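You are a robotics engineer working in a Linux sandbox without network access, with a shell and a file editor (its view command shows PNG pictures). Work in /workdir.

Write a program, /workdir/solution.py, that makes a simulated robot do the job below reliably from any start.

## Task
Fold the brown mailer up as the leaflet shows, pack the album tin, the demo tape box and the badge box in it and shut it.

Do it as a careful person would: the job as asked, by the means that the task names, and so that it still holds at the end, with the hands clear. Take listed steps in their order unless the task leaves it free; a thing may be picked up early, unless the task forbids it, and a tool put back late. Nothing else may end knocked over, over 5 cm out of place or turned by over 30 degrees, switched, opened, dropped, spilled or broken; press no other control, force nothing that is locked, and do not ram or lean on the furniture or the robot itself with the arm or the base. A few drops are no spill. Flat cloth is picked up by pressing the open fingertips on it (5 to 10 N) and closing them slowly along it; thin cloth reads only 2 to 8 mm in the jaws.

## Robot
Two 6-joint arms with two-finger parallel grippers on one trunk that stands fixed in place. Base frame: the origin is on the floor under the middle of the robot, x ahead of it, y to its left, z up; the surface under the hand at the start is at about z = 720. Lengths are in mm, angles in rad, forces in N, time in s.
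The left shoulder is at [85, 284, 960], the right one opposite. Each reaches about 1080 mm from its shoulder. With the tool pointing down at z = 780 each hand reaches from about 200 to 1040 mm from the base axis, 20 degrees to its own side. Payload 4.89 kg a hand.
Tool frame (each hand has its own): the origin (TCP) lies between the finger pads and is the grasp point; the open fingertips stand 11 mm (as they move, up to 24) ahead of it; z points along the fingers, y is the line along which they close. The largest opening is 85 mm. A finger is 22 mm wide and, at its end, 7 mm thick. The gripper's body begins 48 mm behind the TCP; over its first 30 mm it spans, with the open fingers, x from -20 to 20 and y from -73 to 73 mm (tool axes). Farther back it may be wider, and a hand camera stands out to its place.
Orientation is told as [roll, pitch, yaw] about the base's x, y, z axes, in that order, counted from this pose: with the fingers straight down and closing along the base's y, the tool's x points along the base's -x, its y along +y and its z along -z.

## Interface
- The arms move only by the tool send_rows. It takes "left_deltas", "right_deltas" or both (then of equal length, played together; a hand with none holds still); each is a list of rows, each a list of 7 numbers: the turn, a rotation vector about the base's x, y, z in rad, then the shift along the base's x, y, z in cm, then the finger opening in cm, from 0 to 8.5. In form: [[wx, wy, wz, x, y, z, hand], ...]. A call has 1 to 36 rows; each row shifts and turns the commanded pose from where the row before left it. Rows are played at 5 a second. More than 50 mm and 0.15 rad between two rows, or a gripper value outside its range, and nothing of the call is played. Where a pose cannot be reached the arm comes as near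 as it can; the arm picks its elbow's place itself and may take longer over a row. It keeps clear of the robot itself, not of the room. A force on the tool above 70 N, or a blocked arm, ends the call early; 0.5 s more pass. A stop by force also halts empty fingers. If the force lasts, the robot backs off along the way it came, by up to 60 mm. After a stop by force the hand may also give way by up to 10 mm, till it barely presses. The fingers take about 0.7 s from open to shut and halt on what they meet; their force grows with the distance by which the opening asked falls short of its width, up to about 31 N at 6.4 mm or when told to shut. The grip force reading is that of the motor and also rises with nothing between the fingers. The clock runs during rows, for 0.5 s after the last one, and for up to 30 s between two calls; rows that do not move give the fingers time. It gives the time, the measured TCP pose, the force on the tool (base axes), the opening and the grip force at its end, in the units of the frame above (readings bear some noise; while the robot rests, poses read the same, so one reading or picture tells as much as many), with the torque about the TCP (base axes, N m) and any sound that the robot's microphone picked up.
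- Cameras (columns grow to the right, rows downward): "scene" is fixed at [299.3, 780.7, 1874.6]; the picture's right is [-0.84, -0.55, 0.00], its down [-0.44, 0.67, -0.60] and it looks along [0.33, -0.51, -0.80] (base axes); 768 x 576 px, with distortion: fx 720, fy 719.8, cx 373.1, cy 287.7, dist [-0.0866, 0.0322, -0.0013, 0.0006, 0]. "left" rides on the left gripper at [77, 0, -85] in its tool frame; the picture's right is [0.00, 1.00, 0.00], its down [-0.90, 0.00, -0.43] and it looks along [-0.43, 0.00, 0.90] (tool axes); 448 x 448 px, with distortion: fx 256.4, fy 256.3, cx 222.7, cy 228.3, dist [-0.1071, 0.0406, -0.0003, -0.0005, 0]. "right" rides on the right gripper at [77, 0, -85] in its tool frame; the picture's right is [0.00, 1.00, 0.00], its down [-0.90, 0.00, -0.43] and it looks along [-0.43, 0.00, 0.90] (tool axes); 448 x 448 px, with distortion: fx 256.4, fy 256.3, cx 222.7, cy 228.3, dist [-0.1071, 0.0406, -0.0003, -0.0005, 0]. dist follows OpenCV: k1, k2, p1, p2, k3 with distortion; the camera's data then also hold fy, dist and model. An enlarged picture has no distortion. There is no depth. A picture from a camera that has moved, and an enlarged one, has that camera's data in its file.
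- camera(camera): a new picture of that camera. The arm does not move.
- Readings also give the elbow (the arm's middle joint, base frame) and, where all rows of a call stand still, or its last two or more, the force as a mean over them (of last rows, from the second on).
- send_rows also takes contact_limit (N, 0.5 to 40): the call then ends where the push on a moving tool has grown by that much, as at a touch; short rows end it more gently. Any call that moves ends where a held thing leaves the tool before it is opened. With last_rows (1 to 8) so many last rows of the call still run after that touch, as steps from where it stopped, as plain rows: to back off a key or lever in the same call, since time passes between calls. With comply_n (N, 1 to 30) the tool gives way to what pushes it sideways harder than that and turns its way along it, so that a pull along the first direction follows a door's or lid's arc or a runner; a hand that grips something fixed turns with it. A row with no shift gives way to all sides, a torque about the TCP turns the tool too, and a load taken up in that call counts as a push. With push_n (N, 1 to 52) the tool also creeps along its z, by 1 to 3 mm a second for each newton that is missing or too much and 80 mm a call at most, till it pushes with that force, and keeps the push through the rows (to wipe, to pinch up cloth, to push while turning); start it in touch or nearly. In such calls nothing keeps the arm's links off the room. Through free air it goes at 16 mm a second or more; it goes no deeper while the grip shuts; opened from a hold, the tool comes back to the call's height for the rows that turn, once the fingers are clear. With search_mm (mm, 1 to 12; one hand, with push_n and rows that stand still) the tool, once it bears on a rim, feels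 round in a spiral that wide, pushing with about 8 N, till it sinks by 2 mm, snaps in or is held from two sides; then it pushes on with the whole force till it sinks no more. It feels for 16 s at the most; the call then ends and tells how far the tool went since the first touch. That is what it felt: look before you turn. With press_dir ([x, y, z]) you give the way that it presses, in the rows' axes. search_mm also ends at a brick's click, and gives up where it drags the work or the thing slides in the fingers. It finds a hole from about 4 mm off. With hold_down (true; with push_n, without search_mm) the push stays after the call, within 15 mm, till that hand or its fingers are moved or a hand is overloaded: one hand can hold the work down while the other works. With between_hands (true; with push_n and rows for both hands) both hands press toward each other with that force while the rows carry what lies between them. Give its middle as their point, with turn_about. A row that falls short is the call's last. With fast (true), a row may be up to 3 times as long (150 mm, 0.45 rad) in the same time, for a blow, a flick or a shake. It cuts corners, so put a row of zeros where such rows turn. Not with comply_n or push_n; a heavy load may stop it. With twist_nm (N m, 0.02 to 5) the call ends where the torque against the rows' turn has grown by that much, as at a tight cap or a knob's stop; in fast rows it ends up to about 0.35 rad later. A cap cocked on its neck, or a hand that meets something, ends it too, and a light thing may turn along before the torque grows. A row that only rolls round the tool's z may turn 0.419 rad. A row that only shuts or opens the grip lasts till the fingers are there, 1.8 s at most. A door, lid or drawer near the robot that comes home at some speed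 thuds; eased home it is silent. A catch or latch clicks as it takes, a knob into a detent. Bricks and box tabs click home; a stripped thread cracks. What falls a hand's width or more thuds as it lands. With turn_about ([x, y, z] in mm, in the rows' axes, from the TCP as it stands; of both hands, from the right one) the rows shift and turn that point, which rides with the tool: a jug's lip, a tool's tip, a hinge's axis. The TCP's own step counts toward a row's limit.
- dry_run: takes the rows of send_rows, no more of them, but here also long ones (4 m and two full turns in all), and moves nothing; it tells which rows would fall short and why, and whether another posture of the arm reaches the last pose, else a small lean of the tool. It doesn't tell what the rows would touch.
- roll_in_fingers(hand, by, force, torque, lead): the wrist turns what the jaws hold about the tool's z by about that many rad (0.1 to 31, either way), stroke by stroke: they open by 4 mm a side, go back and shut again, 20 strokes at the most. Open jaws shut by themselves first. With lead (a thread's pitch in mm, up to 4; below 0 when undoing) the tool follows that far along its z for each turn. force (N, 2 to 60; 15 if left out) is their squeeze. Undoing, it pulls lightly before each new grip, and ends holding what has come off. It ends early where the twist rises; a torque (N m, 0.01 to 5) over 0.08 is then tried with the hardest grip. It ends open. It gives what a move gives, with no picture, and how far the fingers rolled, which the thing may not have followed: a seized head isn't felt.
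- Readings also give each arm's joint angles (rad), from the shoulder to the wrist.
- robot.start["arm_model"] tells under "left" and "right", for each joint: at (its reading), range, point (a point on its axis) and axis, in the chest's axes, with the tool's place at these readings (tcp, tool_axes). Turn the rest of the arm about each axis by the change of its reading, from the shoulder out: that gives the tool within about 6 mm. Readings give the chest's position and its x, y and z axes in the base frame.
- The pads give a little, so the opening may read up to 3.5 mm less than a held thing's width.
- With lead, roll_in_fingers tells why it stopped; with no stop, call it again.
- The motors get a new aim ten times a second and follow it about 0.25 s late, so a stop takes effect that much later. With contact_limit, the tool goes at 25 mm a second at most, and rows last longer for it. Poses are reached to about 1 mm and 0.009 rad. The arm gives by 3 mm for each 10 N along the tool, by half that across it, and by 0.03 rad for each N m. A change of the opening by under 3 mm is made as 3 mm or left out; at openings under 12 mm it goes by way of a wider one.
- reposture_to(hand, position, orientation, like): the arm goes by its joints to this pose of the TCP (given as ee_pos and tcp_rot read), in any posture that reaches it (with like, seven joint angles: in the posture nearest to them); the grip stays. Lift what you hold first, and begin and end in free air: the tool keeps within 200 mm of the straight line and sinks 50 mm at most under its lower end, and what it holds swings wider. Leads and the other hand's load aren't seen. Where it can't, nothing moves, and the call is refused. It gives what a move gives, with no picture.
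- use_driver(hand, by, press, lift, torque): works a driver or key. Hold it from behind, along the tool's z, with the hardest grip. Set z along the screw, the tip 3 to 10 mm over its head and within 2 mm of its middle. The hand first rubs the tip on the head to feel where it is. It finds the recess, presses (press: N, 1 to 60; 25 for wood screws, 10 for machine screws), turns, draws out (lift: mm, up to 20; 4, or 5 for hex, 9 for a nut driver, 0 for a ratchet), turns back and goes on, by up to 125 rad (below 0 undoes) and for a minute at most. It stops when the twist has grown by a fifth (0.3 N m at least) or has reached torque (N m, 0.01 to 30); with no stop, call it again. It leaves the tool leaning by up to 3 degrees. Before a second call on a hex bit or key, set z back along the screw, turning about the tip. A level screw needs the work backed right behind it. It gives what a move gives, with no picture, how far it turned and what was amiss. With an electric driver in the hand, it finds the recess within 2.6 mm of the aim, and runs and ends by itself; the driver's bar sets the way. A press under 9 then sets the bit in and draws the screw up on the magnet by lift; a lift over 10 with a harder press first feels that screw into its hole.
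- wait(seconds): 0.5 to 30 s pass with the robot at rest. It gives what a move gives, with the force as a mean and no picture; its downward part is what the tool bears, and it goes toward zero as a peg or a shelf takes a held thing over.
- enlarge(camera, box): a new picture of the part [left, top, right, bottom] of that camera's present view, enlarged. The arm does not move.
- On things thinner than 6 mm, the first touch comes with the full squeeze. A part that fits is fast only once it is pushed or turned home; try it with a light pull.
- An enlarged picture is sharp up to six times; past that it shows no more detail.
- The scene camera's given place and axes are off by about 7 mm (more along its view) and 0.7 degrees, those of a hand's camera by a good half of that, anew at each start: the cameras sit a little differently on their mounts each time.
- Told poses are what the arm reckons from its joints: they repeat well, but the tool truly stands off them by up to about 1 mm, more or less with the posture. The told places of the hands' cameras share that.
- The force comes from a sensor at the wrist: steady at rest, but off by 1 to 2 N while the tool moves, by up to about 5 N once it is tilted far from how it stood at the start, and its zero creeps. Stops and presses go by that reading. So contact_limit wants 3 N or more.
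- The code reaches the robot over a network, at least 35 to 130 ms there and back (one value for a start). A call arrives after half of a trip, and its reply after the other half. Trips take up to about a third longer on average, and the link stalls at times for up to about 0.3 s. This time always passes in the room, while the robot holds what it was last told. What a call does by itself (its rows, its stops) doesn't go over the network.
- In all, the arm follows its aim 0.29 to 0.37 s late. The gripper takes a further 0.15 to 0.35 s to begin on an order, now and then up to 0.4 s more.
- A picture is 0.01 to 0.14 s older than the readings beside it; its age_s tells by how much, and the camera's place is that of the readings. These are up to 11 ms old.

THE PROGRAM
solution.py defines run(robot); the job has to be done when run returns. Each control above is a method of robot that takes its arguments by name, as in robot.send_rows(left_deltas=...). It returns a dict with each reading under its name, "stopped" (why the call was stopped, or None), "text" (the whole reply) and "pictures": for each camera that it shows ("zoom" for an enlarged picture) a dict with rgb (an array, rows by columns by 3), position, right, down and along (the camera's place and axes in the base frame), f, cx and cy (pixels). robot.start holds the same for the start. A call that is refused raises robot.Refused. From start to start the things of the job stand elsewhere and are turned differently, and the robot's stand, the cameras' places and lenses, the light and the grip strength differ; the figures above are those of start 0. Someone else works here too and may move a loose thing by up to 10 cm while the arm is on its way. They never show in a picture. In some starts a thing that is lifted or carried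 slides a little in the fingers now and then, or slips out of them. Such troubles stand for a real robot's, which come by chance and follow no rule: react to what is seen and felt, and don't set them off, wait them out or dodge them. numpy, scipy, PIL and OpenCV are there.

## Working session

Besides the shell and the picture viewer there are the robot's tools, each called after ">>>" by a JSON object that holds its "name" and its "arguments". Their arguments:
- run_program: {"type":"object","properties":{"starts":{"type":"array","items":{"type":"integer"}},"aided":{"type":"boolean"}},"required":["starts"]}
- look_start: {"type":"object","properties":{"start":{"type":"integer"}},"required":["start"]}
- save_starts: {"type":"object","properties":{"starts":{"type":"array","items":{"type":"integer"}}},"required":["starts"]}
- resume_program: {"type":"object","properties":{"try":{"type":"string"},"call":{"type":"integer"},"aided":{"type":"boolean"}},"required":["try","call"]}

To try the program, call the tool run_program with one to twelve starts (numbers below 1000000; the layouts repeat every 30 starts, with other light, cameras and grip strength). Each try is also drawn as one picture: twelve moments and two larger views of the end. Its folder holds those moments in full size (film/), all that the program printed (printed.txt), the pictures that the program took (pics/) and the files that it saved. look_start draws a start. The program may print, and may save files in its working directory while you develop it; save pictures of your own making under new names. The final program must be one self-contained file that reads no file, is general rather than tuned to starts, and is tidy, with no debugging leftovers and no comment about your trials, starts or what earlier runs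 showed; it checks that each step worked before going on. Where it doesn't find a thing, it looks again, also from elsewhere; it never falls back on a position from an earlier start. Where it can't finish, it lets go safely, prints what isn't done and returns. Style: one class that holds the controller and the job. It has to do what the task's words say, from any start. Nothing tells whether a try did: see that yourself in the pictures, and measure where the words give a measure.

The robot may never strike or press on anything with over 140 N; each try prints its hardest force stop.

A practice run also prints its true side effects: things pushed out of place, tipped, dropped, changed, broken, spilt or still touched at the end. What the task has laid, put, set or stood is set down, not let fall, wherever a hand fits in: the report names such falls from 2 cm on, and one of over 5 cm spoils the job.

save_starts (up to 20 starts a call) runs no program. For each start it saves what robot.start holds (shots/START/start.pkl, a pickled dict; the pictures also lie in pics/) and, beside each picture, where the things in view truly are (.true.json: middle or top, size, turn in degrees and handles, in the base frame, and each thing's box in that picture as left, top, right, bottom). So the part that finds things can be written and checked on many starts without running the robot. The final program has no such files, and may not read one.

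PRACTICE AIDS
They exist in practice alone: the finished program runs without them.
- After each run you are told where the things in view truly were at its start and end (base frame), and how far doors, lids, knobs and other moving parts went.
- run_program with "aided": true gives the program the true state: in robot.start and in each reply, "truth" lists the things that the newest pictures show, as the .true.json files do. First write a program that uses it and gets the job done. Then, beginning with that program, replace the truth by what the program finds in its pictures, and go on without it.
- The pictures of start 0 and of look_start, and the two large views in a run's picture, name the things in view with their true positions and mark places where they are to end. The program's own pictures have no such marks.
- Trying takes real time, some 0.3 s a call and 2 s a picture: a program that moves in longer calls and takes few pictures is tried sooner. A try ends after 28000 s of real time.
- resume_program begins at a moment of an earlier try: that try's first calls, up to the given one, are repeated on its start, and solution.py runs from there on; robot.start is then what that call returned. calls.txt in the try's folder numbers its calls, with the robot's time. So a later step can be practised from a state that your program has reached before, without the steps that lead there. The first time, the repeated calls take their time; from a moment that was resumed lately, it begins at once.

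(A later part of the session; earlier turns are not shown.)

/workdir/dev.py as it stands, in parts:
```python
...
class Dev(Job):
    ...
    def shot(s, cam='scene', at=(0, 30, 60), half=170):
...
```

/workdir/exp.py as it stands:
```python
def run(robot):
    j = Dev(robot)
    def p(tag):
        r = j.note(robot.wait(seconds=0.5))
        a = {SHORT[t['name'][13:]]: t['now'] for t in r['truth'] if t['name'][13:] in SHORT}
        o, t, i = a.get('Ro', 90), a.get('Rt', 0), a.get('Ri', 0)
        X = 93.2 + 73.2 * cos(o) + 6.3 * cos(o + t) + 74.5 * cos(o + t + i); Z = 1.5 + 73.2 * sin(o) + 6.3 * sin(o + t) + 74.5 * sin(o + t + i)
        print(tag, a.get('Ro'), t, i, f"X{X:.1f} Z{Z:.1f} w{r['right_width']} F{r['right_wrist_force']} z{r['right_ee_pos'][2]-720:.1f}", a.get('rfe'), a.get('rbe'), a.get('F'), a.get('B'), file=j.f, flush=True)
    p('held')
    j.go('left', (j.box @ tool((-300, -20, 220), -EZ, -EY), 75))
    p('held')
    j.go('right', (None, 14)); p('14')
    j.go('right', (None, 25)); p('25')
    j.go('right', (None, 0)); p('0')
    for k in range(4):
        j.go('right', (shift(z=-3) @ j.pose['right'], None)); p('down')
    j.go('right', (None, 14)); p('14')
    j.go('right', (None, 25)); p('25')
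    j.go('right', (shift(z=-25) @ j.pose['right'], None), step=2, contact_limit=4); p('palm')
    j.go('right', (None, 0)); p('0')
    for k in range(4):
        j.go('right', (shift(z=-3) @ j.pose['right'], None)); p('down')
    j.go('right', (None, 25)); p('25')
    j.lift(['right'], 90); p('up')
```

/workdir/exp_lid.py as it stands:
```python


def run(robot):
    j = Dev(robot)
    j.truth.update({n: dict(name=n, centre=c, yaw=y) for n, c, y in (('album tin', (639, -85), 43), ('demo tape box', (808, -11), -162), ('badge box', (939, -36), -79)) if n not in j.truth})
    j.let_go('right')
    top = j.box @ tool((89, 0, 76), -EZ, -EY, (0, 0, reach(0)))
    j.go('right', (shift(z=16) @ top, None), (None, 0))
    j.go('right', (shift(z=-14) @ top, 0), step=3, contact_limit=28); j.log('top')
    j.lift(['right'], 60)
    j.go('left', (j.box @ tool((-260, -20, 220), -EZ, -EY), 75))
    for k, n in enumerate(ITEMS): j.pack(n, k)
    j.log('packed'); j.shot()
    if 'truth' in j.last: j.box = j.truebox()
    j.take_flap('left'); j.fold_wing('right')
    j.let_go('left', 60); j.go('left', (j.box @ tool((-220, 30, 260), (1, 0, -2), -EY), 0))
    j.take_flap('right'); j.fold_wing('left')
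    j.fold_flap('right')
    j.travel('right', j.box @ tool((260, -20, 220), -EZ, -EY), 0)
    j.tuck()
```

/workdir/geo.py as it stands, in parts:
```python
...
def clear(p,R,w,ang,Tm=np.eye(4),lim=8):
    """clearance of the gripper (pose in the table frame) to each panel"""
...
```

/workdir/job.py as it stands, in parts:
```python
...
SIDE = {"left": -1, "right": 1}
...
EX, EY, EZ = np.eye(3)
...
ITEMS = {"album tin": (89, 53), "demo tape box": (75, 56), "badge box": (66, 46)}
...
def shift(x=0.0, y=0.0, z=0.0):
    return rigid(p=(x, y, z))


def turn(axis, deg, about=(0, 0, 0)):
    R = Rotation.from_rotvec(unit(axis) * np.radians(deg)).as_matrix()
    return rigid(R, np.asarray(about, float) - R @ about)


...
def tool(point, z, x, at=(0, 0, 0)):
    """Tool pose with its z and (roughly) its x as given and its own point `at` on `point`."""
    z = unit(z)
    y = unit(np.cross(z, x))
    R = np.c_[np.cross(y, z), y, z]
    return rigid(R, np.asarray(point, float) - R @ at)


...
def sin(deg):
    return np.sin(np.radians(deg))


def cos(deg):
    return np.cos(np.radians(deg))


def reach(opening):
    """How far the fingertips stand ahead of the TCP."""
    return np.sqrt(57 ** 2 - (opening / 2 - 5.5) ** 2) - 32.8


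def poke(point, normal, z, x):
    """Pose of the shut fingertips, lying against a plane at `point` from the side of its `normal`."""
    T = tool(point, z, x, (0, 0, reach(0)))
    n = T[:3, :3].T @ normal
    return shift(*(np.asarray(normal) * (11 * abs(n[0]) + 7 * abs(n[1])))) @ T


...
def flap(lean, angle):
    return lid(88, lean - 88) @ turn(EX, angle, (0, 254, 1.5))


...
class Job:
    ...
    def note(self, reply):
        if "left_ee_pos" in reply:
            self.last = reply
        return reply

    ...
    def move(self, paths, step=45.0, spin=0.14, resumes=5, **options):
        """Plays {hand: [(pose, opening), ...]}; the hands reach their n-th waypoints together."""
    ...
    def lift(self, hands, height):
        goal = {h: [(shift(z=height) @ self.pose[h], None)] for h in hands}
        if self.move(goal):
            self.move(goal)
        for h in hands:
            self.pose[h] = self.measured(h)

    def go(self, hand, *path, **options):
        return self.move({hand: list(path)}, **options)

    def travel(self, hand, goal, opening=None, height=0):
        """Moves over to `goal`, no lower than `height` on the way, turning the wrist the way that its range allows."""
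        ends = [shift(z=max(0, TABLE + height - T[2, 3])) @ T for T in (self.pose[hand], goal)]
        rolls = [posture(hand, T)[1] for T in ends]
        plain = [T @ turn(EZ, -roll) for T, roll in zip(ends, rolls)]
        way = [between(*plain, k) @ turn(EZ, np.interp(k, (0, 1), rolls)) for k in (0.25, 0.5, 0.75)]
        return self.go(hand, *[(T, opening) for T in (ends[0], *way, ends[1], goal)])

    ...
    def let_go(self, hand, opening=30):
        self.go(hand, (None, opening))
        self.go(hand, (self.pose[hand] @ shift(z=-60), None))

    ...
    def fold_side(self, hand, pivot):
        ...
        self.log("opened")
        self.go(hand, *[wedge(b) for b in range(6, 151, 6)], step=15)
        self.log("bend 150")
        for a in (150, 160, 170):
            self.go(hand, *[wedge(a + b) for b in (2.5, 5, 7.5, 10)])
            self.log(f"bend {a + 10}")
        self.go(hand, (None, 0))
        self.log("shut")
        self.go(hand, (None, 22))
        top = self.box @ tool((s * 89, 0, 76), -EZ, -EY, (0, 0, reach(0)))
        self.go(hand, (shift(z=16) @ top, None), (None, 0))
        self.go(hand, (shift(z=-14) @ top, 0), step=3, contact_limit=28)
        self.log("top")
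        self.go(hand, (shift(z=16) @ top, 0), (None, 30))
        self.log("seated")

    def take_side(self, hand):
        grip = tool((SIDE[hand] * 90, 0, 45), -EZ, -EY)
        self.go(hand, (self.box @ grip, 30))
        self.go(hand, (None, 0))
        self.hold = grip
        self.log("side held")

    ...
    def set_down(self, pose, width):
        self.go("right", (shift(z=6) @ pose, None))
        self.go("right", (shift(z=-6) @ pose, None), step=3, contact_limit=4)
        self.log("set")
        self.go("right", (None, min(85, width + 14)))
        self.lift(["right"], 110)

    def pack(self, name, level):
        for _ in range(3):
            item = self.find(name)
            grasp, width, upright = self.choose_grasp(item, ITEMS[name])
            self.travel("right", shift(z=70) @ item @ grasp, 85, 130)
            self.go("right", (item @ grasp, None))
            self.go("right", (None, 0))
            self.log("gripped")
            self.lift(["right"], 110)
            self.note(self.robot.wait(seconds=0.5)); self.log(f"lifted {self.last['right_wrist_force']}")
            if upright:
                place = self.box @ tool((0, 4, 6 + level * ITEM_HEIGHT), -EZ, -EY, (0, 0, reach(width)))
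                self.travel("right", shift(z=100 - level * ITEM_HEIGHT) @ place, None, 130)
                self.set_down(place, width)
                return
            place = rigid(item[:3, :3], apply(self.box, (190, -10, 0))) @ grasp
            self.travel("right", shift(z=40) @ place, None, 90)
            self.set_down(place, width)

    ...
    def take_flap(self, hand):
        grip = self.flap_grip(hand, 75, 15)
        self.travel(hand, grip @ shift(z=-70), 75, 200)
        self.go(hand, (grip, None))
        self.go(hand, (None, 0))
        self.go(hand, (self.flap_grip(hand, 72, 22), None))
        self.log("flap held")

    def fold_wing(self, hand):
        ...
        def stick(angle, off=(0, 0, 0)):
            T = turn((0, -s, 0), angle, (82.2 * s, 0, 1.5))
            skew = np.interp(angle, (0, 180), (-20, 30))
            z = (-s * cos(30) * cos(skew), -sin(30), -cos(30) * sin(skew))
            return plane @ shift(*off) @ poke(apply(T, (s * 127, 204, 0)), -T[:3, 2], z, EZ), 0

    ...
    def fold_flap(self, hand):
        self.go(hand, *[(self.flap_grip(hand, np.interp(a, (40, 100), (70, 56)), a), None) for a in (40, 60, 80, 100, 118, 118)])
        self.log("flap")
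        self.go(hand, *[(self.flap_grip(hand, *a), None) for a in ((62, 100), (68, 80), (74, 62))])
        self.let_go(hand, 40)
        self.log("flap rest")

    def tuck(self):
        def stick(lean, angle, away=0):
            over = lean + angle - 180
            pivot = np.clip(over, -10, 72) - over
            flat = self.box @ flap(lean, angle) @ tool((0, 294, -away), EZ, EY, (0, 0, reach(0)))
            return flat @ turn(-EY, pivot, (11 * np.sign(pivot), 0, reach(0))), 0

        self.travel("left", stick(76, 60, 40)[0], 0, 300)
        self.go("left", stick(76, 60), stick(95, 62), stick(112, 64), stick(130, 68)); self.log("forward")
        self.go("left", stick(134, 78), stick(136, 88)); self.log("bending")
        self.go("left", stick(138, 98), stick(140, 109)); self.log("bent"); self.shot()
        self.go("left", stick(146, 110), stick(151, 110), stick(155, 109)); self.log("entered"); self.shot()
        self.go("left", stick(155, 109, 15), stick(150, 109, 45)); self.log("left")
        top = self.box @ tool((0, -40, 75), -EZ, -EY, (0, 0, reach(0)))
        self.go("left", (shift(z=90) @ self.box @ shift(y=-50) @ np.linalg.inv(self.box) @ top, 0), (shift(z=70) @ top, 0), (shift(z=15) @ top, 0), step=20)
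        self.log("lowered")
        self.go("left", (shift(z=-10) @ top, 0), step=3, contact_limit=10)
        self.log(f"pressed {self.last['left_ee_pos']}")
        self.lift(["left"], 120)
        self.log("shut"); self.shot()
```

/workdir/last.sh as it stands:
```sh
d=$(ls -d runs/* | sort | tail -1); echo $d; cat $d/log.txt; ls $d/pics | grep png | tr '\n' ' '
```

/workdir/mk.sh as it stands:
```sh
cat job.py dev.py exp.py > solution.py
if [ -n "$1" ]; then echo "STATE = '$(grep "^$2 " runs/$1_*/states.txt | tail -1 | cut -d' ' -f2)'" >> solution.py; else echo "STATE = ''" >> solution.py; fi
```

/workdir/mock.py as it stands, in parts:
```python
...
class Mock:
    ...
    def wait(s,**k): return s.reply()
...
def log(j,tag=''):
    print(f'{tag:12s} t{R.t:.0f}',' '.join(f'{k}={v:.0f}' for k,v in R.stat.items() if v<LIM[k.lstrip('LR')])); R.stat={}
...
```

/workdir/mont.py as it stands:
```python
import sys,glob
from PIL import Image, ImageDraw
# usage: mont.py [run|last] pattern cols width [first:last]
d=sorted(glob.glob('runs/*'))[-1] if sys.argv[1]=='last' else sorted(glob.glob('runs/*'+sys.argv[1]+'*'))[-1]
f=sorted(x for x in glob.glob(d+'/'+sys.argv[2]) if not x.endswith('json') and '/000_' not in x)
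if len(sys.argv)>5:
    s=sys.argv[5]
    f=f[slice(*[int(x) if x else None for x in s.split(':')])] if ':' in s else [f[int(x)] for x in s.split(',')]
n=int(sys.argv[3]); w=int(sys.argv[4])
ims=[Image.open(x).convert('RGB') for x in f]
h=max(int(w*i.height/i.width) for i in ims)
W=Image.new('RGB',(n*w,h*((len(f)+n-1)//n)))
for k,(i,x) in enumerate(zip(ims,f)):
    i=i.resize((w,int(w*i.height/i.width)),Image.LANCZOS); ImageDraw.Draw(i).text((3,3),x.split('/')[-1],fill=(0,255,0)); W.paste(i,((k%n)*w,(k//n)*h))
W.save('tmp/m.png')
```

```bash
cd /workdir
python3 - <<'E'
s=open('job.py').read()
a=s.index('        self.go(hand, (None, 22))\n        top = self.box @ tool((s * 89')
b=s.index('    def take_side')
s=s[:a]+'''        self.seat(hand)

    def astride(self, hand, height):
        return tool((SIDE[hand] * 90.3, 0, height), -EZ, -EY)

    def seat(self, hand):
        """Pinches the double wall so that its tabs stand over their slots and pushes them home with the palm."""
        self.go(hand, (None, 15))
        self.go(hand, (self.box @ self.astride(hand, 31.5), None))
        self.go(hand, (None, 0))
        self.go(hand, (self.box @ self.astride(hand, 15), None), step=6)
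        self.log("palm")
        self.go(hand, (None, 15))
        self.log("palm open")
        self.go(hand, (self.box @ self.astride(hand, 45), 20))
        self.log("seated")

'''+s[b:]
s=s.replace('''        grip = tool((SIDE[hand] * 90, 0, 45), -EZ, -EY)
        self.go(hand, (self.box @ grip, 30))
        self.go(hand, (None, 0))
        self.hold = grip
''','''        self.hold = self.astride(hand, 45)
        self.go(hand, (None, 0))
''')
s=s.replace('''            self.travel("right", shift(z=70) @ item @ grasp, 85, 130)
''','''            self.travel("right", gate, 85)
            self.travel("right", shift(z=70) @ item @ grasp, 85, 130)
''')
s=s.replace('''            if upright:
''','''            self.travel("right", gate, None)
            if upright:
''')
s=s.replace('''    def pack(self, name, level):
''','''    def pack(self, name, level):
        gate = self.box @ tool((230, -20, 130), -EZ, -EY)
''')
s=s.replace("skew = np.interp(angle, (0, 180), (-20, 30))","skew = np.interp(angle, (0, 180), (-5, 35))")
open('job.py','w').write(s)
s=open('exp_lid.py').read()
a=s.index("    j.let_go('right')"); b=s.index("    for k, n in")
s=s[:a]+"""    j.go('left', (j.box @ tool((-300, -20, 220), -EZ, -EY), 75))
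    j.seat('right'); j.lift(['right'], 85)
"""+s[b:]
open('exp.py','w').write(s)
E
sh mk.sh 025 72; python3 mock.py 0 | tail -32
```

```text
gripped      t14 Rz=-1
lifted [0.0, 0.0, 0.0] t15 
set          t23 Rz=-4
gripped      t32 Rz=-1
lifted [0.0, 0.0, 0.0] t33 
set          t41 
gripped      t50 Relb=16 Rz=-4
lifted [0.0, 0.0, 0.0] t51 Relb=16
set          t58 Relb=16 Rz=-10
gripped      t66 Relb=16 Rz=-4
lifted [0.0, 0.0, 0.0] t67 Relb=16
set          t74 Relb=16 Rz=-10
gripped      t82 Relb=16 Rz=-4
lifted [0.0, 0.0, 0.0] t83 Relb=16
set          t90 Relb=16 Rz=-10
packed       t92 Rz=1
flap held    t98 
wing         t105 
wing rest    t107 
flap held    t118 
wing         t124 
wing rest    t126 
flap         t129 Rarmz=10
flap rest    t133 
forward      t142 
bending      t144 
bent         t145 
entered      t146 
left         t147 
lowered      t151 Ldq=-33
pressed [np.float64(598.0548186098171), np.float64(254.90656175028224), np.float64(808.9340285895511)] t153 
shut         t154 
```

>>> {"name": "resume_program", "arguments": {"try": "025_start0", "call": 72, "aided": true}}

```text
start 0: the program ran to its end; ended at 338 s after 92 calls; force stops 0; side effects: none; picture: runs/028_start0/film.png
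truly, at the start (base frame, mm): brown mailer middle [718.0, 236.0, 721.0], turned -103.0 degrees; album tin middle [639.0, -85.0, 728.0], turned 43.0 degrees; brown mailer inside top [721.0, 235.0, 723.0], turned -103.0 degrees; demo tape box middle [808.0, -11.0, 728.0], turned -162.0 degrees; badge box middle [939.0, -36.0, 728.0], turned -79.0 degrees; brown mailer left front ear middle [651.0, 373.0, 721.0], turned to -0.0 degrees (shut 90.0, open 0.0); red-dot key middle [678.0, -305.0, 730.0], turned -87.0 degrees; brown mailer front wall middle [623.0, 259.0, 721.0], turned to 0.0 degrees (shut 90.0, open 0.0); brown mailer right inner wall middle [669.0, 33.0, 721.0], turned to 0.0 degrees (shut 90.0, open 0.0); black-dot key middle [673.0, -370.0, 730.0], turned -92.0 degrees; brown mailer right wall top middle [678.0, 71.0, 721.0], turned to 0.0 degrees (shut 90.0, open 0.0); brown mailer left outer wall middle [748.0, 362.0, 721.0], turned to 0.0 degrees (shut 90.0, open 0.0); purple-dot key middle [848.0, -305.0, 730.0], turned -88.0 degrees; brown mailer right front ear middle [596.0, 144.0, 721.0], turned to -0.0 degrees (shut 90.0, open 0.0); brown mailer left wall top middle [757.0, 401.0, 721.0], turned to 0.0 degrees (shut 90.0, open 0.0); brown mailer left inner wall middle [766.0, 439.0, 721.0], turned to 0.0 degrees (shut 90.0, open 0.0)
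truly, at the end (base frame, mm): brown mailer middle [655.0, 259.0, 721.0], turned -87.0 degrees; album tin middle [658.0, 255.0, 731.0], turned 5.0 degrees; brown mailer inside top [659.0, 259.0, 723.0], turned -87.0 degrees; demo tape box middle [657.0, 255.0, 747.0], turned -175.0 degrees; badge box middle [658.0, 254.0, 763.0], turned -174.0 degrees; brown mailer tuck flap middle [686.0, 261.0, 932.0], turned to 56.9 degrees (shut 90.0, open 0.0); brown mailer lid middle [715.0, 262.0, 854.0], turned to -0.3 degrees (shut 90.0, open 0.0); brown mailer left lid wing middle [683.0, 342.0, 854.0], turned to 90.1 degrees (shut 90.0, open 0.0); brown mailer right lid wing middle [691.0, 179.0, 854.0], turned to 90.5 degrees (shut 90.0, open 0.0); brown mailer left wall top middle [651.0, 349.0, 795.0], turned to 83.2 degrees (shut 90.0, open 0.0); brown mailer right wall top middle [660.0, 169.0, 795.0], turned to 75.6 degrees (shut 90.0, open 0.0); brown mailer front wall middle [593.0, 256.0, 758.0], turned to 88.6 degrees (shut 90.0, open 0.0); brown mailer left front ear middle [616.0, 347.0, 757.0], turned to 89.5 degrees (shut 90.0, open 0.0); brown mailer right front ear middle [625.0, 167.0, 757.0], turned to 89.6 degrees (shut 90.0, open 0.0); brown mailer right inner wall middle [660.0, 173.0, 760.0], turned to 103.6 degrees (shut 90.0, open 0.0); brown mailer left inner wall middle [651.0, 345.0, 759.0], turned to 96.2 degrees (shut 90.0, open 0.0)
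truly, parts that move: brown mailer left front ear turns from 90 (shut) to 0 (open) degrees: -0 at the start, -0 to 89.5 on the way, 89.5 at the end; brown mailer front wall turns from 90 (shut) to 0 (open) degrees: 0 at the start, 0 to 88.6 on the way, 88.6 at the end; brown mailer right inner wall turns from 90 (shut) to 0 (open) degrees: 0 at the start, 0 to 110.1 on the way, 103.6 at the end; brown mailer right wall top turns from 90 (shut) to 0 (open) degrees: 0 at the start, 0 to 75.6 on the way, 75.6 at the end; brown mailer left outer wall turns from 90 (shut) to 0 (open) degrees: 0 at the start, 0 to 89.7 on the way, 89.7 at the end; brown mailer right front ear turns from 90 (shut) to 0 (open) degrees: -0 at the start, -0 to 89.6 on the way, 89.6 at the end; brown mailer left wall top turns from 90 (shut) to 0 (open) degrees: 0 at the start, 0 to 83.3 on the way, 83.2 at the end; brown mailer left inner wall turns from 90 (shut) to 0 (open) degrees: 0 at the start, 0 to 96.2 on the way, 96.2 at the end
```

```bash
cd /workdir && sh last.sh | cut -c1-200; python3 mont.py last 'pics/*zoom.png' 2 500
```

```text
runs/028_start0
#77 palm t168 RF[7,-9,31] Rerr15 Rw9.2 M[-0,-1,1],-87,0 demo [277,156,8],-162,0 badge[308,285,8],-79,0 Ri=108 Rt=72 F=87
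#78 palm open t170 Rerr15 M[-0,0,1],-87,0 Ri=106
#79 seated t172 M[-0,0,1],-87,0
#84 gripped t182 Rw52.7 M[-0,0,1],-87,0
#86 lifted [0.2, -0.1, -0.3] t184 Rw52.7 M[-0,0,1],-87,0
   STOP stopped in row 3 (right hand): the force on the tool changed by as much as was asked; the commanded pose now lies on the row's line, as far along as t
#90 set t192 Rw52.7 M[-0,0,1],-87,0
#96 gripped t204 Rw55.1 M[-0,0,1],-87,0 Rt=73
#98 lifted [0.3, 0.2, -0.9] t207 Rw55.1 M[-0,0,1],-87,0 demo [277,156,118],-162,0
   STOP stopped in row 4 (right hand): the force on the tool changed by as much as was asked; the commanded pose now lies on the row's line, as far along as t
#102 set t215 Rw55.1 M[-0,0,1],-87,0 demo [-1,4,27],-177,0
#108 gripped t227 Rw65.3 M[-0,0,1],-87,0
#110 lifted [0.2, 0.6, -0.5] t229 Rw65.3 M[-0,0,1],-87,0 badge[308,285,118],-79,0
   STOP stopped in row 4 (right hand): the force on the tool changed by as much as was asked; the commanded pose now lies on the row's line, as far along as t
#114 set t236 Rw65.3 M[-0,0,1],-87,0 badge[190,-9,8],-80,0
#120 gripped t249 Rw45.2 M[-0,0,1],-87,0
#122 lifted [0.2, 0.1, -1.3] t251 Rw45.2 M[-0,0,1],-87,0 badge[190,-8,118],-80,0
   STOP stopped in row 4 (right hand): the force on the tool changed by as much as was asked; the commanded pose now lies on the row's line, as far along as t
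#126 set t261 Rw45.2 M[-0,0,1],-87,0 badge[0,5,43],-177,0
#128 packed t264 M[-0,0,1],-87,0
#134 flap held t272 LF[0,-2,4] M[0,7,2],-87,1 album[-1,13,12],3,1 demo [-1,12,28],-178,1 badge[-0,13,44],-177,1 tk=16
#136 wing t280 LF[-3,2,3] Lerr2 RF[3,-7,1] Rerr2 M[-1,9,6],-86,4 album[4,13,15],6,4 demo [4,13,31],-174,4 badge[5,16,47],-173,4 lid=-5 B=88
#137 wing rest t282 LF[-2,-1,4] M[-1,9,1],-87,0 album[4,13,11],5,0 demo [5,12,27],-174,0 badge[5,13,43],-174,0 lid=-11
#144 flap held t296 M[-0,12,1],-87,0 album[4,16,11],5,0 demo [4,14,27],-174,0 badge[5,16,43],-174,0 tk=15 lid=-10
#146 wing t303 LF[-3,-6,4] Lerr2 RF[1,2,2] Rerr2 M[-0,14,3],-87,2 album[4,17,13],5,2 demo [5,17,29],-175,2 badge[5,18,44],-174,2 lw=172 lid=-8
#147 wing rest t305 Lerr2 RF[1,-0,3] Rerr2 M[-0,15,2],-87,0 album[4,18,11],5,0 demo [5,17,27],-175,0 tk=14 lid=-9 lw=90
#148 flap t308 RF[1,2,10] Rerr7 M[-0,18,1],-87,0 album[3,20,11],5,0 demo [4,19,27],-175,0 badge[4,20,43],-174,0 tk=111 lid=-27 Rt=75 B=91 Ri=104
#151 flap rest t313 M[-1,17,1],-87,0 tk=55 lid=-11
#154 forward t324 Lerr2 M[-1,17,1],-87,0 tk=57 F=88 lid=-0
#155 bending t325 M[-1,17,1],-87,0
#156 bent t327 LF[-2,-1,2] M[-1,17,1],-87,0
#158 entered t328 LF[-1,-1,2] Lerr2 M[-1,17,1],-87,0 rw=91
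#160 left t330 LF[-2,-2,2] Lerr2 M[-1,17,1],-87,0
#161 lowered t333 Lerr2 M[-1,17,1],-87,0
   STOP stopped in row 9 (left hand): the force on the tool changed by as much as was asked; the commanded pose now lies on the row's line, as far along as th
#162 pressed [599.7, 255.9, 812.3] t336 M[-1,17,1],-87,0
#163 shut t338 M[-1,17,1],-87,0
163_scene.png 164_zoom.png 194_zoom.png 196_zoom.png 202_zoom.png 
```

View /workdir/tmp/m.png

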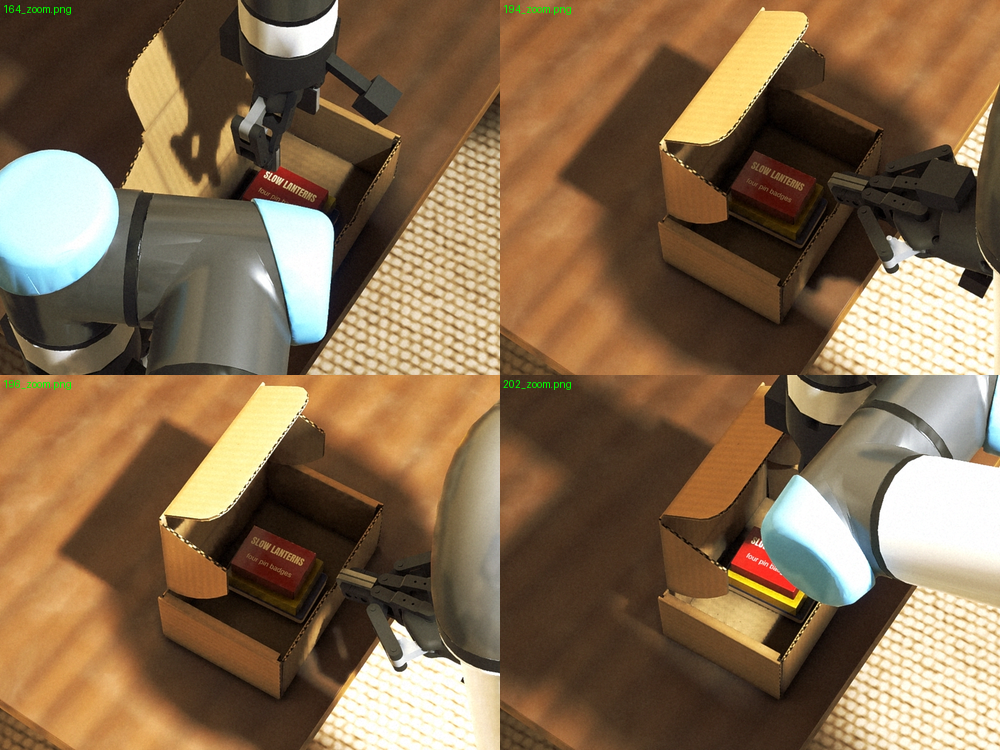

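```bash
cd /workdir
python3 - <<'E'
s=open('job.py').read()
s=s.replace('''        self.go(hand, (self.box @ self.astride(hand, 31.5), None))
        self.go(hand, (None, 0))
        self.go(hand, (self.box @ self.astride(hand, 15), None), step=6)
        self.log("palm")
        self.go(hand, (None, 15))
        self.log("palm open")
''','''        self.go(hand, (self.box @ self.astride(hand, 33), None))
        self.go(hand, (None, 0))
        self.go(hand, (self.box @ self.astride(hand, 17), None), step=6)
        self.log("palm")
        self.go(hand, (self.box @ self.astride(hand, 33), None), (None, 15))
        self.go(hand, (self.box @ self.astride(hand, 18), None), step=3, contact_limit=16)
        self.log("palm open")
''')
a=s.index('    def tuck(self):')
s=s[:a]+'''    def square_up(self, hand):
        """Pinches the front wall, which draws the box back to where it is reckoned to be."""
        grip = self.box @ tool((SIDE[hand] * 55, -61.3, 62), -EZ, SIDE[hand] * EX)
        self.travel(hand, shift(z=50) @ grip, 75)
        self.go(hand, (grip, None))
        self.go(hand, (None, 30), (None, 15), (None, 0))
        self.log("squared")
        self.let_go(hand)

    def tuck(self):
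        def stick(lean, angle, away=0):
            over = lean + angle - 180
            pivot = np.clip(over, -10, 70) - over
            flat = self.box @ flap(lean, angle) @ tool((40, 292, -away), EZ, -EX, (0, 0, reach(0)))
            return flat @ turn(-EX, pivot, (0, -7 * np.sign(pivot), reach(0))), 0

        def backstop(*off):
            z = (-cos(45) * cos(16), -cos(45) * sin(16), -sin(45))
            return self.box @ shift(*off) @ poke((58, 64, 25), EY, z, EY), 0

        self.travel("right", backstop(110, 25, 70)[0], 0)
        self.travel("left", stick(74, 52, 35)[0], 0, 300)
        self.go("left", stick(76, 56), stick(86, 59), stick(98, 62), stick(114, 65), stick(130, 69), step=20); self.log("forward")
        self.go("right", backstop(15, 12, 15), backstop()); self.log("stop"); self.shot()
        self.go("left", stick(134, 78), stick(136, 88)); self.log("bending")
        self.go("left", stick(138, 99), stick(140, 110)); self.log("bent"); self.shot()
        self.go("left", stick(146, 111), stick(150, 111), stick(154, 110)); self.log("entered"); self.shot()
        self.go("left", stick(154, 104), stick(154, 104, 10), stick(150, 104, 30)); self.log("left")

        def top(y, height):
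            return self.box @ tool((20, y, height), -EZ, -EX, (0, 0, reach(0))), 0
        self.go("left", top(-70, 160), top(-35, 145))
        self.go("left", top(-35, 125), top(-42, 100), top(-44, 82), step=10)
        self.log("lowered")
        self.go("left", top(-44, 64), step=3, contact_limit=8)
        self.log(f"pressed {self.last['left_ee_pos']}")
        self.move({"left": [top(-44, 200)], "right": [backstop(15, 15, 15), backstop(110, 25, 70)]})
        self.log("shut"); self.shot()
'''
open('job.py','w').write(s)
E
cat > exp.py <<'E'


def run(robot):
    j = Dev(robot)
    j.square_up('right')
    j.tuck()
    j.note(robot.wait(seconds=10)); j.log('later')
E
sh mk.sh 028 151; python3 mock.py 0 | tail -32
python3 - <<'E'
import numpy as np,importlib.util
sp=importlib.util.spec_from_file_location('j','job.py'); m=importlib.util.module_from_spec(sp); sp.loader.exec_module(m)
from job import *
import geo
def stick(lean, angle, away=0):
    over = lean + angle - 180
    pivot = np.clip(over, -10, 70) - over
    flat = flap(lean, angle) @ tool((40, 292, -away), EZ, -EX, (0, 0, reach(0)))
    return flat @ turn(-EX, pivot, (0, -7 * np.sign(pivot), reach(0)))
z = (-cos(45) * cos(16), -cos(45) * sin(16), -sin(45))
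B=poke((58, 64, 25), EY, z, EY)
for l,a in ((76,56),(98,62),(130,69),(136,88),(140,110),(154,110)):
    T=stick(l,a); ang=dict(F=89,B=88,lid=l-88,tk=a,lw=90,rw=90,lfe=90,rfe=90,lbe=90,rbe=90,Lo=90,Ro=90,Lt=83,Rt=83,Li=96,Ri=96)
    print(l,a,T[:3,2].round(2),geo.clear(T[:3,3],T[:3,:3],0,ang),geo.clear(B[:3,3],B[:3,:3],0,ang))
E
```

```text
squared      t5 
forward      t19 Rj7=0
stop         t20 Rj7=4
bending      t21 
bent         t23 
entered      t24 
left         t25 
lowered      t30 
pressed [np.float64(595.1070195956577), np.float64(234.724627230219), np.float64(807.9340285895511)] t32 
shut         t34 Rj7=0
later        t34 
76 56 [ 0.   -0.17 -0.98] {'tk': (0.0, 'pad-')} {'B': (-1.6, 'inn-'), 'lid': (-0.9, 'cpl-'), 'rbe': (-1.3, 'inn+'), 'rw': (-0.4, 'cpl-'), 'Ro': (-0.3, 'inn+'), 'Rt': (6.5, 'inn-'), 'Ri': (4.6, 'inn-')}
98 62 [ 0.   -0.17 -0.98] {'tk': (-0.0, 'pad-')} {'B': (-1.6, 'inn-'), 'lid': (-0.0, 'inn-'), 'rbe': (-1.3, 'inn+'), 'rw': (1.1, 'inn-'), 'Ro': (-0.3, 'inn+'), 'Rt': (6.5, 'inn-'), 'Ri': (4.6, 'inn-')}
130 69 [ 0.    0.33 -0.95] {'tk': (-0.0, 'pad-')} {'B': (-1.6, 'inn-'), 'lid': (-0.0, 'inn-'), 'rbe': (-1.3, 'inn+'), 'rw': (1.7, 'inn-'), 'Ro': (-0.3, 'inn+'), 'Rt': (6.5, 'inn-'), 'Ri': (4.6, 'inn-')}
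136 88 [ 0.    0.69 -0.72] {'tk': (0.0, 'pad+')} {'B': (-1.6, 'inn-'), 'lid': (-0.0, 'inn-'), 'rbe': (-1.3, 'inn+'), 'rw': (1.8, 'inn-'), 'Ro': (-0.3, 'inn+'), 'Rt': (6.5, 'inn-'), 'Ri': (4.6, 'inn-')}
140 110 [ 0.    0.94 -0.34] {'tk': (-0.0, 'pad+')} {'B': (-1.6, 'inn-'), 'lid': (-0.0, 'inn-'), 'rbe': (-1.3, 'inn+'), 'rw': (1.8, 'inn-'), 'Ro': (-0.3, 'inn+'), 'Rt': (6.5, 'inn-'), 'Ri': (4.6, 'inn-')}
154 110 [ 0.    0.94 -0.34] {'F': (6.8, 'back-'), 'tk': (0.3, 'pad+')} {'B': (-1.6, 'inn-'), 'lid': (-0.0, 'inn-'), 'rbe': (-1.3, 'inn+'), 'rw': (1.9, 'inn-'), 'Ro': (-0.3, 'inn+'), 'Rt': (6.5, 'inn-'), 'Ri': (4.6, 'inn-')}
```

```bash
cd /workdir && python3 - <<'E'
s=open('job.py').read()
s=s.replace("z = (-cos(45) * cos(16), -cos(45) * sin(16), -sin(45))","z = (-cos(42) * cos(24), -cos(42) * sin(24), -sin(42))").replace("poke((58, 64, 25), EY, z, EY)","poke((58, 64, 25), EY, z, -EY)")
open('job.py','w').write(s)
from job import *
import geo
z = (-cos(42) * cos(24), -cos(42) * sin(24), -sin(42))
B=poke((58, 64, 25), EY, z, -EY)
for l,a in ((76,56),(130,69),(180,90)):
    ang=dict(F=89,B=88,lid=l-88,tk=a,lw=90,rw=90,lfe=90,rfe=90,lbe=90,rbe=90,Lo=90,Ro=90,Lt=83,Rt=83,Li=96,Ri=96)
    print(l,a,geo.clear(B[:3,3],B[:3,:3],0,ang))
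E
sh mk.sh 028 151; python3 mock.py 0 | tail -32
```

```text
76 56 {'B': (0.4, 'pad+'), 'lid': (5.0, 'inn+'), 'rbe': (3.0, 'inn-'), 'rw': (5.5, 'inn+'), 'Ro': (4.1, 'inn-')}
130 69 {'B': (0.4, 'pad+'), 'lid': (5.0, 'inn+'), 'rbe': (3.0, 'inn-'), 'rw': (6.9, 'inn+'), 'Ro': (4.1, 'inn-')}
180 90 {'B': (0.4, 'pad+'), 'lid': (5.0, 'inn+'), 'rbe': (3.0, 'inn-'), 'rw': (5.5, 'inn+'), 'Ro': (4.1, 'inn-')}
squared      t5 
forward      t18 
stop         t19 
bending      t21 
bent         t22 
entered      t23 
left         t24 
lowered      t29 
pressed [np.float64(595.1070195956577), np.float64(234.724627230219), np.float64(807.9340285895511)] t31 
shut         t33 
later        t33 
```

>>> {"name": "resume_program", "arguments": {"try": "028_start0", "call": 151, "aided": true}}

```text
start 0: the program ran to its end; ended at 382 s after 25 calls; force stops 1, the hardest at 70 N; side effects: none; picture: runs/029_start0/film.png
truly, at the start (base frame, mm): brown mailer middle [718.0, 236.0, 721.0], turned -103.0 degrees; album tin middle [639.0, -85.0, 728.0], turned 43.0 degrees; brown mailer inside top [721.0, 235.0, 723.0], turned -103.0 degrees; demo tape box middle [808.0, -11.0, 728.0], turned -162.0 degrees; badge box middle [939.0, -36.0, 728.0], turned -79.0 degrees; brown mailer left front ear middle [651.0, 373.0, 721.0], turned to -0.0 degrees (shut 90.0, open 0.0); red-dot key middle [678.0, -305.0, 730.0], turned -87.0 degrees; brown mailer front wall middle [623.0, 259.0, 721.0], turned to 0.0 degrees (shut 90.0, open 0.0); brown mailer right inner wall middle [669.0, 33.0, 721.0], turned to 0.0 degrees (shut 90.0, open 0.0); black-dot key middle [673.0, -370.0, 730.0], turned -92.0 degrees; brown mailer right wall top middle [678.0,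 71.0, 721.0], turned to 0.0 degrees (shut 90.0, open 0.0); brown mailer left outer wall middle [748.0, 362.0, 721.0], turned to 0.0 degrees (shut 90.0, open 0.0); purple-dot key middle [848.0, -305.0, 730.0], turned -88.0 degrees; brown mailer right front ear middle [596.0, 144.0, 721.0], turned to -0.0 degrees (shut 90.0, open 0.0); brown mailer left wall top middle [757.0, 401.0, 721.0], turned to 0.0 degrees (shut 90.0, open 0.0); brown mailer left inner wall middle [766.0, 439.0, 721.0], turned to 0.0 degrees (shut 90.0, open 0.0)
truly, at the end (base frame, mm): brown mailer middle [706.0, 299.0, 722.0], turned -4.0 degrees; brown mailer inside top [707.0, 303.0, 723.0], turned -4.0 degrees; demo tape box middle [650.0, 293.0, 747.0], turned -94.0 degrees; badge box middle [637.0, 55.0, 728.0], turned -109.0 degrees; brown mailer tuck flap middle [702.0, 232.0, 880.0], turned to -1.1 degrees (shut 90.0, open 0.0); brown mailer left lid wing middle [599.0, 319.0, 832.0], turned to -11.4 degrees (shut 90.0, open 0.0); brown mailer left wall top middle [616.0, 305.0, 794.0], turned to 94.8 degrees (shut 90.0, open 0.0); brown mailer front wall middle [702.0, 237.0, 758.0], turned to 88.9 degrees (shut 90.0, open 0.0); brown mailer lid middle [707.0, 309.0, 828.0], turned to 55.3 degrees (shut 90.0, open 0.0); brown mailer left front ear middle [614.0, 270.0, 757.0], turned to 89.5 degrees (shut 90.0, open 0.0); brown mailer right lid wing middle [787.0, 288.0, 805.0], turned to 92.0 degrees (shut 90.0, open 0.0); brown mailer left outer wall middle [613.0, 305.0, 758.0], turned to 89.6 degrees (shut 90.0, open 0.0); brown mailer left inner wall middle [620.0, 304.0, 758.0], turned to 84.6 degrees (shut 90.0, open 0.0); brown mailer right wall top middle [796.0, 292.0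, 795.0], turned to 77.0 degrees (shut 90.0, open 0.0); brown mailer left back ear middle [619.0, 338.0, 756.0], turned to 89.6 degrees (shut 90.0, open 0.0); brown mailer right inner wall middle [793.0, 293.0, 760.0], turned to 102.3 degrees (shut 90.0, open 0.0)
truly, parts that move: brown mailer left front ear turns from 90 (shut) to 0 (open) degrees: -0 at the start, -0 to 89.5 on the way, 89.5 at the end; brown mailer front wall turns from 90 (shut) to 0 (open) degrees: 0 at the start, 0 to 88.9 on the way, 88.9 at the end; brown mailer right inner wall turns from 90 (shut) to 0 (open) degrees: 0 at the start, 0 to 110.1 on the way, 102.3 at the end; brown mailer right wall top turns from 90 (shut) to 0 (open) degrees: 0 at the start, 0 to 77 on the way, 77 at the end; brown mailer left outer wall turns from 90 (shut) to 0 (open) degrees: 0 at the start, 0 to 89.6 on the way, 89.6 at the end; brown mailer right front ear turns from 90 (shut) to 0 (open) degrees: -0 at the start, -0 to 89.6 on the way, 89.6 at the end; brown mailer left wall top turns from 90 (shut) to 0 (open) degrees: 0 at the start, 0 to 94.9 on the way, 94.8 at the end; brown mailer left inner wall turns from 90 (shut) to 0 (open) degrees: 0 at the start, 0 to 96.2 on the way, 84.6 at the end
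```

```bash
cd /workdir && sh last.sh | cut -c1-200; python3 mont.py last 'pics/*zoom.png' 2 500
```

```text
runs/029_start0
#154 squared t333 Lerr24 RF[-3,1,28] Rerr18 Rw77.9 M[-13,37,14],-15,12 demo [-18,-21,37],-105,12 badge[202,-12,8],-109,0 tk=10 F=89 Lt=95 Li=84 lw=-25 lid=88 rw=92 Rt=77
   STOP stopped in row 2 (right hand): the held thing left the tool; the commanded pose is now the measured one
   STOP stopped in row 2 (right hand): the held thing left the tool; the commanded pose is now the measured one
#161 forward t355 Lerr25 M[-18,47,2],-19,0 demo [-30,-9,27],-109,0 tk=1 lw=-11 lid=55
#162 stop t356 Lerr24 M[-27,47,2],-14,0 demo [-34,-9,27],-105,0 Ri=102
#165 bending t358 LF[-1,-2,2] Lerr24 M[-27,48,2],-14,0 demo [-33,-7,27],-104,0 lid=62
#166 bent t360 LF[-2,-1,2] Lerr24 M[-28,54,2],-12,0 demo [-32,-3,27],-102,0 lid=56
#168 entered t361 LF[-2,-1,2] Lerr24 M[-28,54,2],-12,0
#170 left t362 LF[-2,-1,2] Lerr24 M[-28,54,2],-12,0
#172 lowered t367 LF[0,-2,2] Lerr25 M[-35,61,16],-6,9 demo [-35,-0,32],-96,9 lw=-18 tk=-1 lid=78
#173 pressed [596.6, 246.5, 829.3] t369 LF[1,-1,2] Lerr24 M[-39,65,30],-4,18 demo [-37,3,37],-94,18 lw=-23 lid=85
#174 shut t371 Lerr24 M[-38,70,2],-4,0 demo [-35,14,27],-94,0 lw=-11 lid=55
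#176 later t382 Lerr24 M[-38,70,2],-4,0
203_scene.png 204_zoom.png 207_zoom.png 209_zoom.png 215_zoom.png 
```

```bash
cd /workdir && sed -n '148,165p' runs/028_start0/calls.txt; echo; sed -n '148,158p' runs/029_start0/calls.txt
```

```text
148 307.8 s send_rows
149 309.7 s send_rows
150 312.1 s send_rows
151 313.2 s send_rows
152 318.2 s send_rows
153 321.3 s send_rows
154 323.8 s send_rows
155 325.4 s send_rows
156 326.9 s send_rows
157 327.0 s enlarge
158 328.4 s send_rows
159 328.4 s enlarge
160 329.6 s send_rows
161 333.4 s send_rows
162 336.2 s send_rows
163 337.5 s send_rows
164 337.6 s enlarge

148 307.7 s send_rows
149 309.6 s send_rows
150 311.1 s send_rows
151 312.2 s send_rows
152 315.7 s send_rows
153 316.9 s send_rows
154 332.6 s send_rows
155 338.3 s send_rows
156 339.5 s send_rows
157 340.4 s send_rows
158 342.4 s send_rows
```

View /workdir/runs/029_start0/film.png

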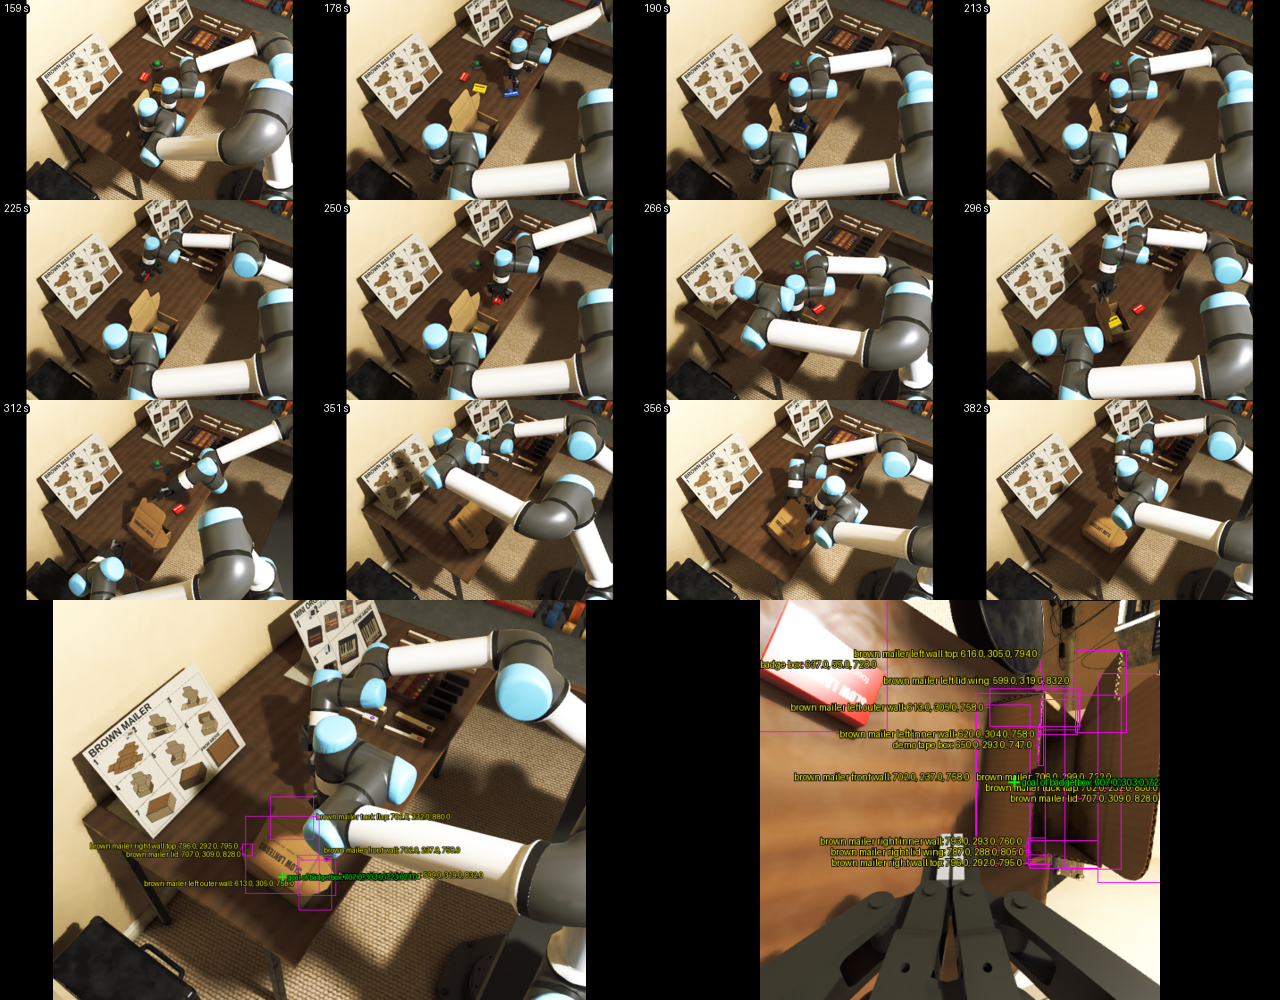

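```bash
cd /workdir
python3 - <<'E'
s=open('job.py').read()
s=s.replace('''            self.go("right", (item @ grasp, None))
''','''            self.shot("right")
            self.go("right", (item @ grasp, None))
''')
s=s.replace('''                self.set_down(place, width)
                return
''','''                self.set_down(place, width)
                self.shot("right")
                return
''')
open('job.py','w').write(s)
E
cat > exp.py <<'E'


def run(robot):
    j = Dev(robot)
    j.truth.update({n: dict(name=n, centre=c, yaw=y) for n, c, y in (('album tin', (639, -85), 43), ('demo tape box', (808, -11), -162), ('badge box', (939, -36), -79)) if n not in j.truth})
    def look(h):
        j.travel(h, j.box @ tool((SIDE[h] * 40, -90, 190), (-0.2 * SIDE[h], 0, -1), -EY), 85); j.shot(h)
    j.go('left', (j.box @ tool((-300, -20, 220), -EZ, -EY), 75))
    j.seat('right'); j.lift(['right'], 85); look('right')
    for k, n in enumerate(ITEMS): j.pack(n, k)
    j.log('packed'); look('right')
    j.travel('right', j.box @ tool((260, -20, 220), -EZ, -EY), 0)
    j.take_flap('left'); j.fold_wing('right')
    j.let_go('left', 60); j.go('left', (j.box @ tool((-220, 30, 260), (1, 0, -2), -EY), 0))
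    j.take_flap('right'); j.fold_wing('left')
    j.fold_flap('right'); j.shot('right')
    j.square_up('right'); j.shot('right')
    j.tuck()
    look('left')
    j.note(robot.wait(seconds=5)); j.log('later')
E
sh mk.sh 025 72; python3 mock.py 0 | grep =
```

```text
palm         t5 Rz=-7
palm open    t8 Rz=-6
gripped      t19 Rz=-1
set          t28 Rz=-4
gripped      t37 Rz=-1
gripped      t54 Relb=16 Rz=-4
lifted [0.0, 0.0, 0.0] t56 Relb=16
set          t62 Relb=16 Rz=-10
gripped      t70 Relb=16 Rz=-4
lifted [0.0, 0.0, 0.0] t72 Relb=16
set          t78 Relb=16 Rz=-10
gripped      t86 Relb=16 Rz=-4
lifted [0.0, 0.0, 0.0] t88 Relb=16
set          t94 Relb=16 Rz=-10
packed       t96 Rz=1
flap         t137 Rarmz=10
```

>>> {"name": "resume_program", "arguments": {"try": "025_start0", "call": 72, "aided": true}}

```text
start 0: the program ran to its end; ended at 372 s after 117 calls; force stops 0; side effects: none; picture: runs/030_start0/film.png
truly, at the start (base frame, mm): brown mailer middle [718.0, 236.0, 721.0], turned -103.0 degrees; album tin middle [639.0, -85.0, 728.0], turned 43.0 degrees; brown mailer inside top [721.0, 235.0, 723.0], turned -103.0 degrees; demo tape box middle [808.0, -11.0, 728.0], turned -162.0 degrees; badge box middle [939.0, -36.0, 728.0], turned -79.0 degrees; brown mailer left front ear middle [651.0, 373.0, 721.0], turned to -0.0 degrees (shut 90.0, open 0.0); red-dot key middle [678.0, -305.0, 730.0], turned -87.0 degrees; brown mailer front wall middle [623.0, 259.0, 721.0], turned to 0.0 degrees (shut 90.0, open 0.0); brown mailer right inner wall middle [669.0, 33.0, 721.0], turned to 0.0 degrees (shut 90.0, open 0.0); black-dot key middle [673.0, -370.0, 730.0], turned -92.0 degrees; brown mailer right wall top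 middle [678.0, 71.0, 721.0], turned to 0.0 degrees (shut 90.0, open 0.0); brown mailer left outer wall middle [748.0, 362.0, 721.0], turned to 0.0 degrees (shut 90.0, open 0.0); purple-dot key middle [848.0, -305.0, 730.0], turned -88.0 degrees; brown mailer right front ear middle [596.0, 144.0, 721.0], turned to -0.0 degrees (shut 90.0, open 0.0); brown mailer left wall top middle [757.0, 401.0, 721.0], turned to 0.0 degrees (shut 90.0, open 0.0); brown mailer left inner wall middle [766.0, 439.0, 721.0], turned to 0.0 degrees (shut 90.0, open 0.0)
truly, at the end (base frame, mm): brown mailer middle [648.0, 284.0, 721.0], turned -70.0 degrees; album tin middle [649.0, 286.0, 731.0], turned 17.0 degrees; demo tape box middle [650.0, 285.0, 747.0], turned -163.0 degrees; badge box middle [651.0, 285.0, 763.0], turned -164.0 degrees; brown mailer tuck flap middle [679.0, 295.0, 928.0], turned to 66.0 degrees (shut 90.0, open 0.0); brown mailer right lid wing middle [713.0, 211.0, 855.0], turned to 71.9 degrees (shut 90.0, open 0.0); brown mailer left lid wing middle [653.0, 373.0, 855.0], turned to 89.3 degrees (shut 90.0, open 0.0); brown mailer right wall top middle [678.0, 199.0, 795.0], turned to 84.7 degrees (shut 90.0, open 0.0); brown mailer left wall top middle [617.0, 369.0, 795.0], turned to 83.2 degrees (shut 90.0, open 0.0); brown mailer right outer wall middle [680.0, 196.0, 758.0], turned to 89.6 degrees (shut 90.0, open 0.0); brown mailer front wall middle [590.0, 263.0, 758.0], turned to 90.2 degrees (shut 90.0, open 0.0); brown mailer right inner wall middle [677.0, 203.0, 759.0], turned to 94.7 degrees (shut 90.0, open 0.0); brown mailer lid middle [706.0, 305.0, 854.0], turned to -0.7 degrees (shut 90.0, open 0.0); brown mailer left front ear middle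 [586.0, 357.0, 757.0], turned to 89.6 degrees (shut 90.0, open 0.0); brown mailer left inner wall middle [618.0, 365.0, 759.0], turned to 96.2 degrees (shut 90.0, open 0.0); brown mailer left outer wall middle [616.0, 372.0, 758.0], turned to 89.7 degrees (shut 90.0, open 0.0)
truly, parts that move: brown mailer left front ear turns from 90 (shut) to 0 (open) degrees: -0 at the start, -0 to 89.6 on the way, 89.6 at the end; brown mailer front wall turns from 90 (shut) to 0 (open) degrees: 0 at the start, 0 to 90.2 on the way, 90.2 at the end; brown mailer right inner wall turns from 90 (shut) to 0 (open) degrees: 0 at the start, 0 to 110.1 on the way, 94.7 at the end; brown mailer right wall top turns from 90 (shut) to 0 (open) degrees: 0 at the start, 0 to 86.1 on the way, 84.7 at the end; brown mailer left outer wall turns from 90 (shut) to 0 (open) degrees: 0 at the start, 0 to 89.7 on the way, 89.7 at the end; brown mailer right front ear turns from 90 (shut) to 0 (open) degrees: -0 at the start, -0 to 89.6 on the way, 89.6 at the end; brown mailer left wall top turns from 90 (shut) to 0 (open) degrees: 0 at the start, 0 to 83.3 on the way, 83.2 at the end; brown mailer left inner wall turns from 90 (shut) to 0 (open) degrees: 0 at the start, 0 to 96.2 on the way, 96.2 at the end
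```

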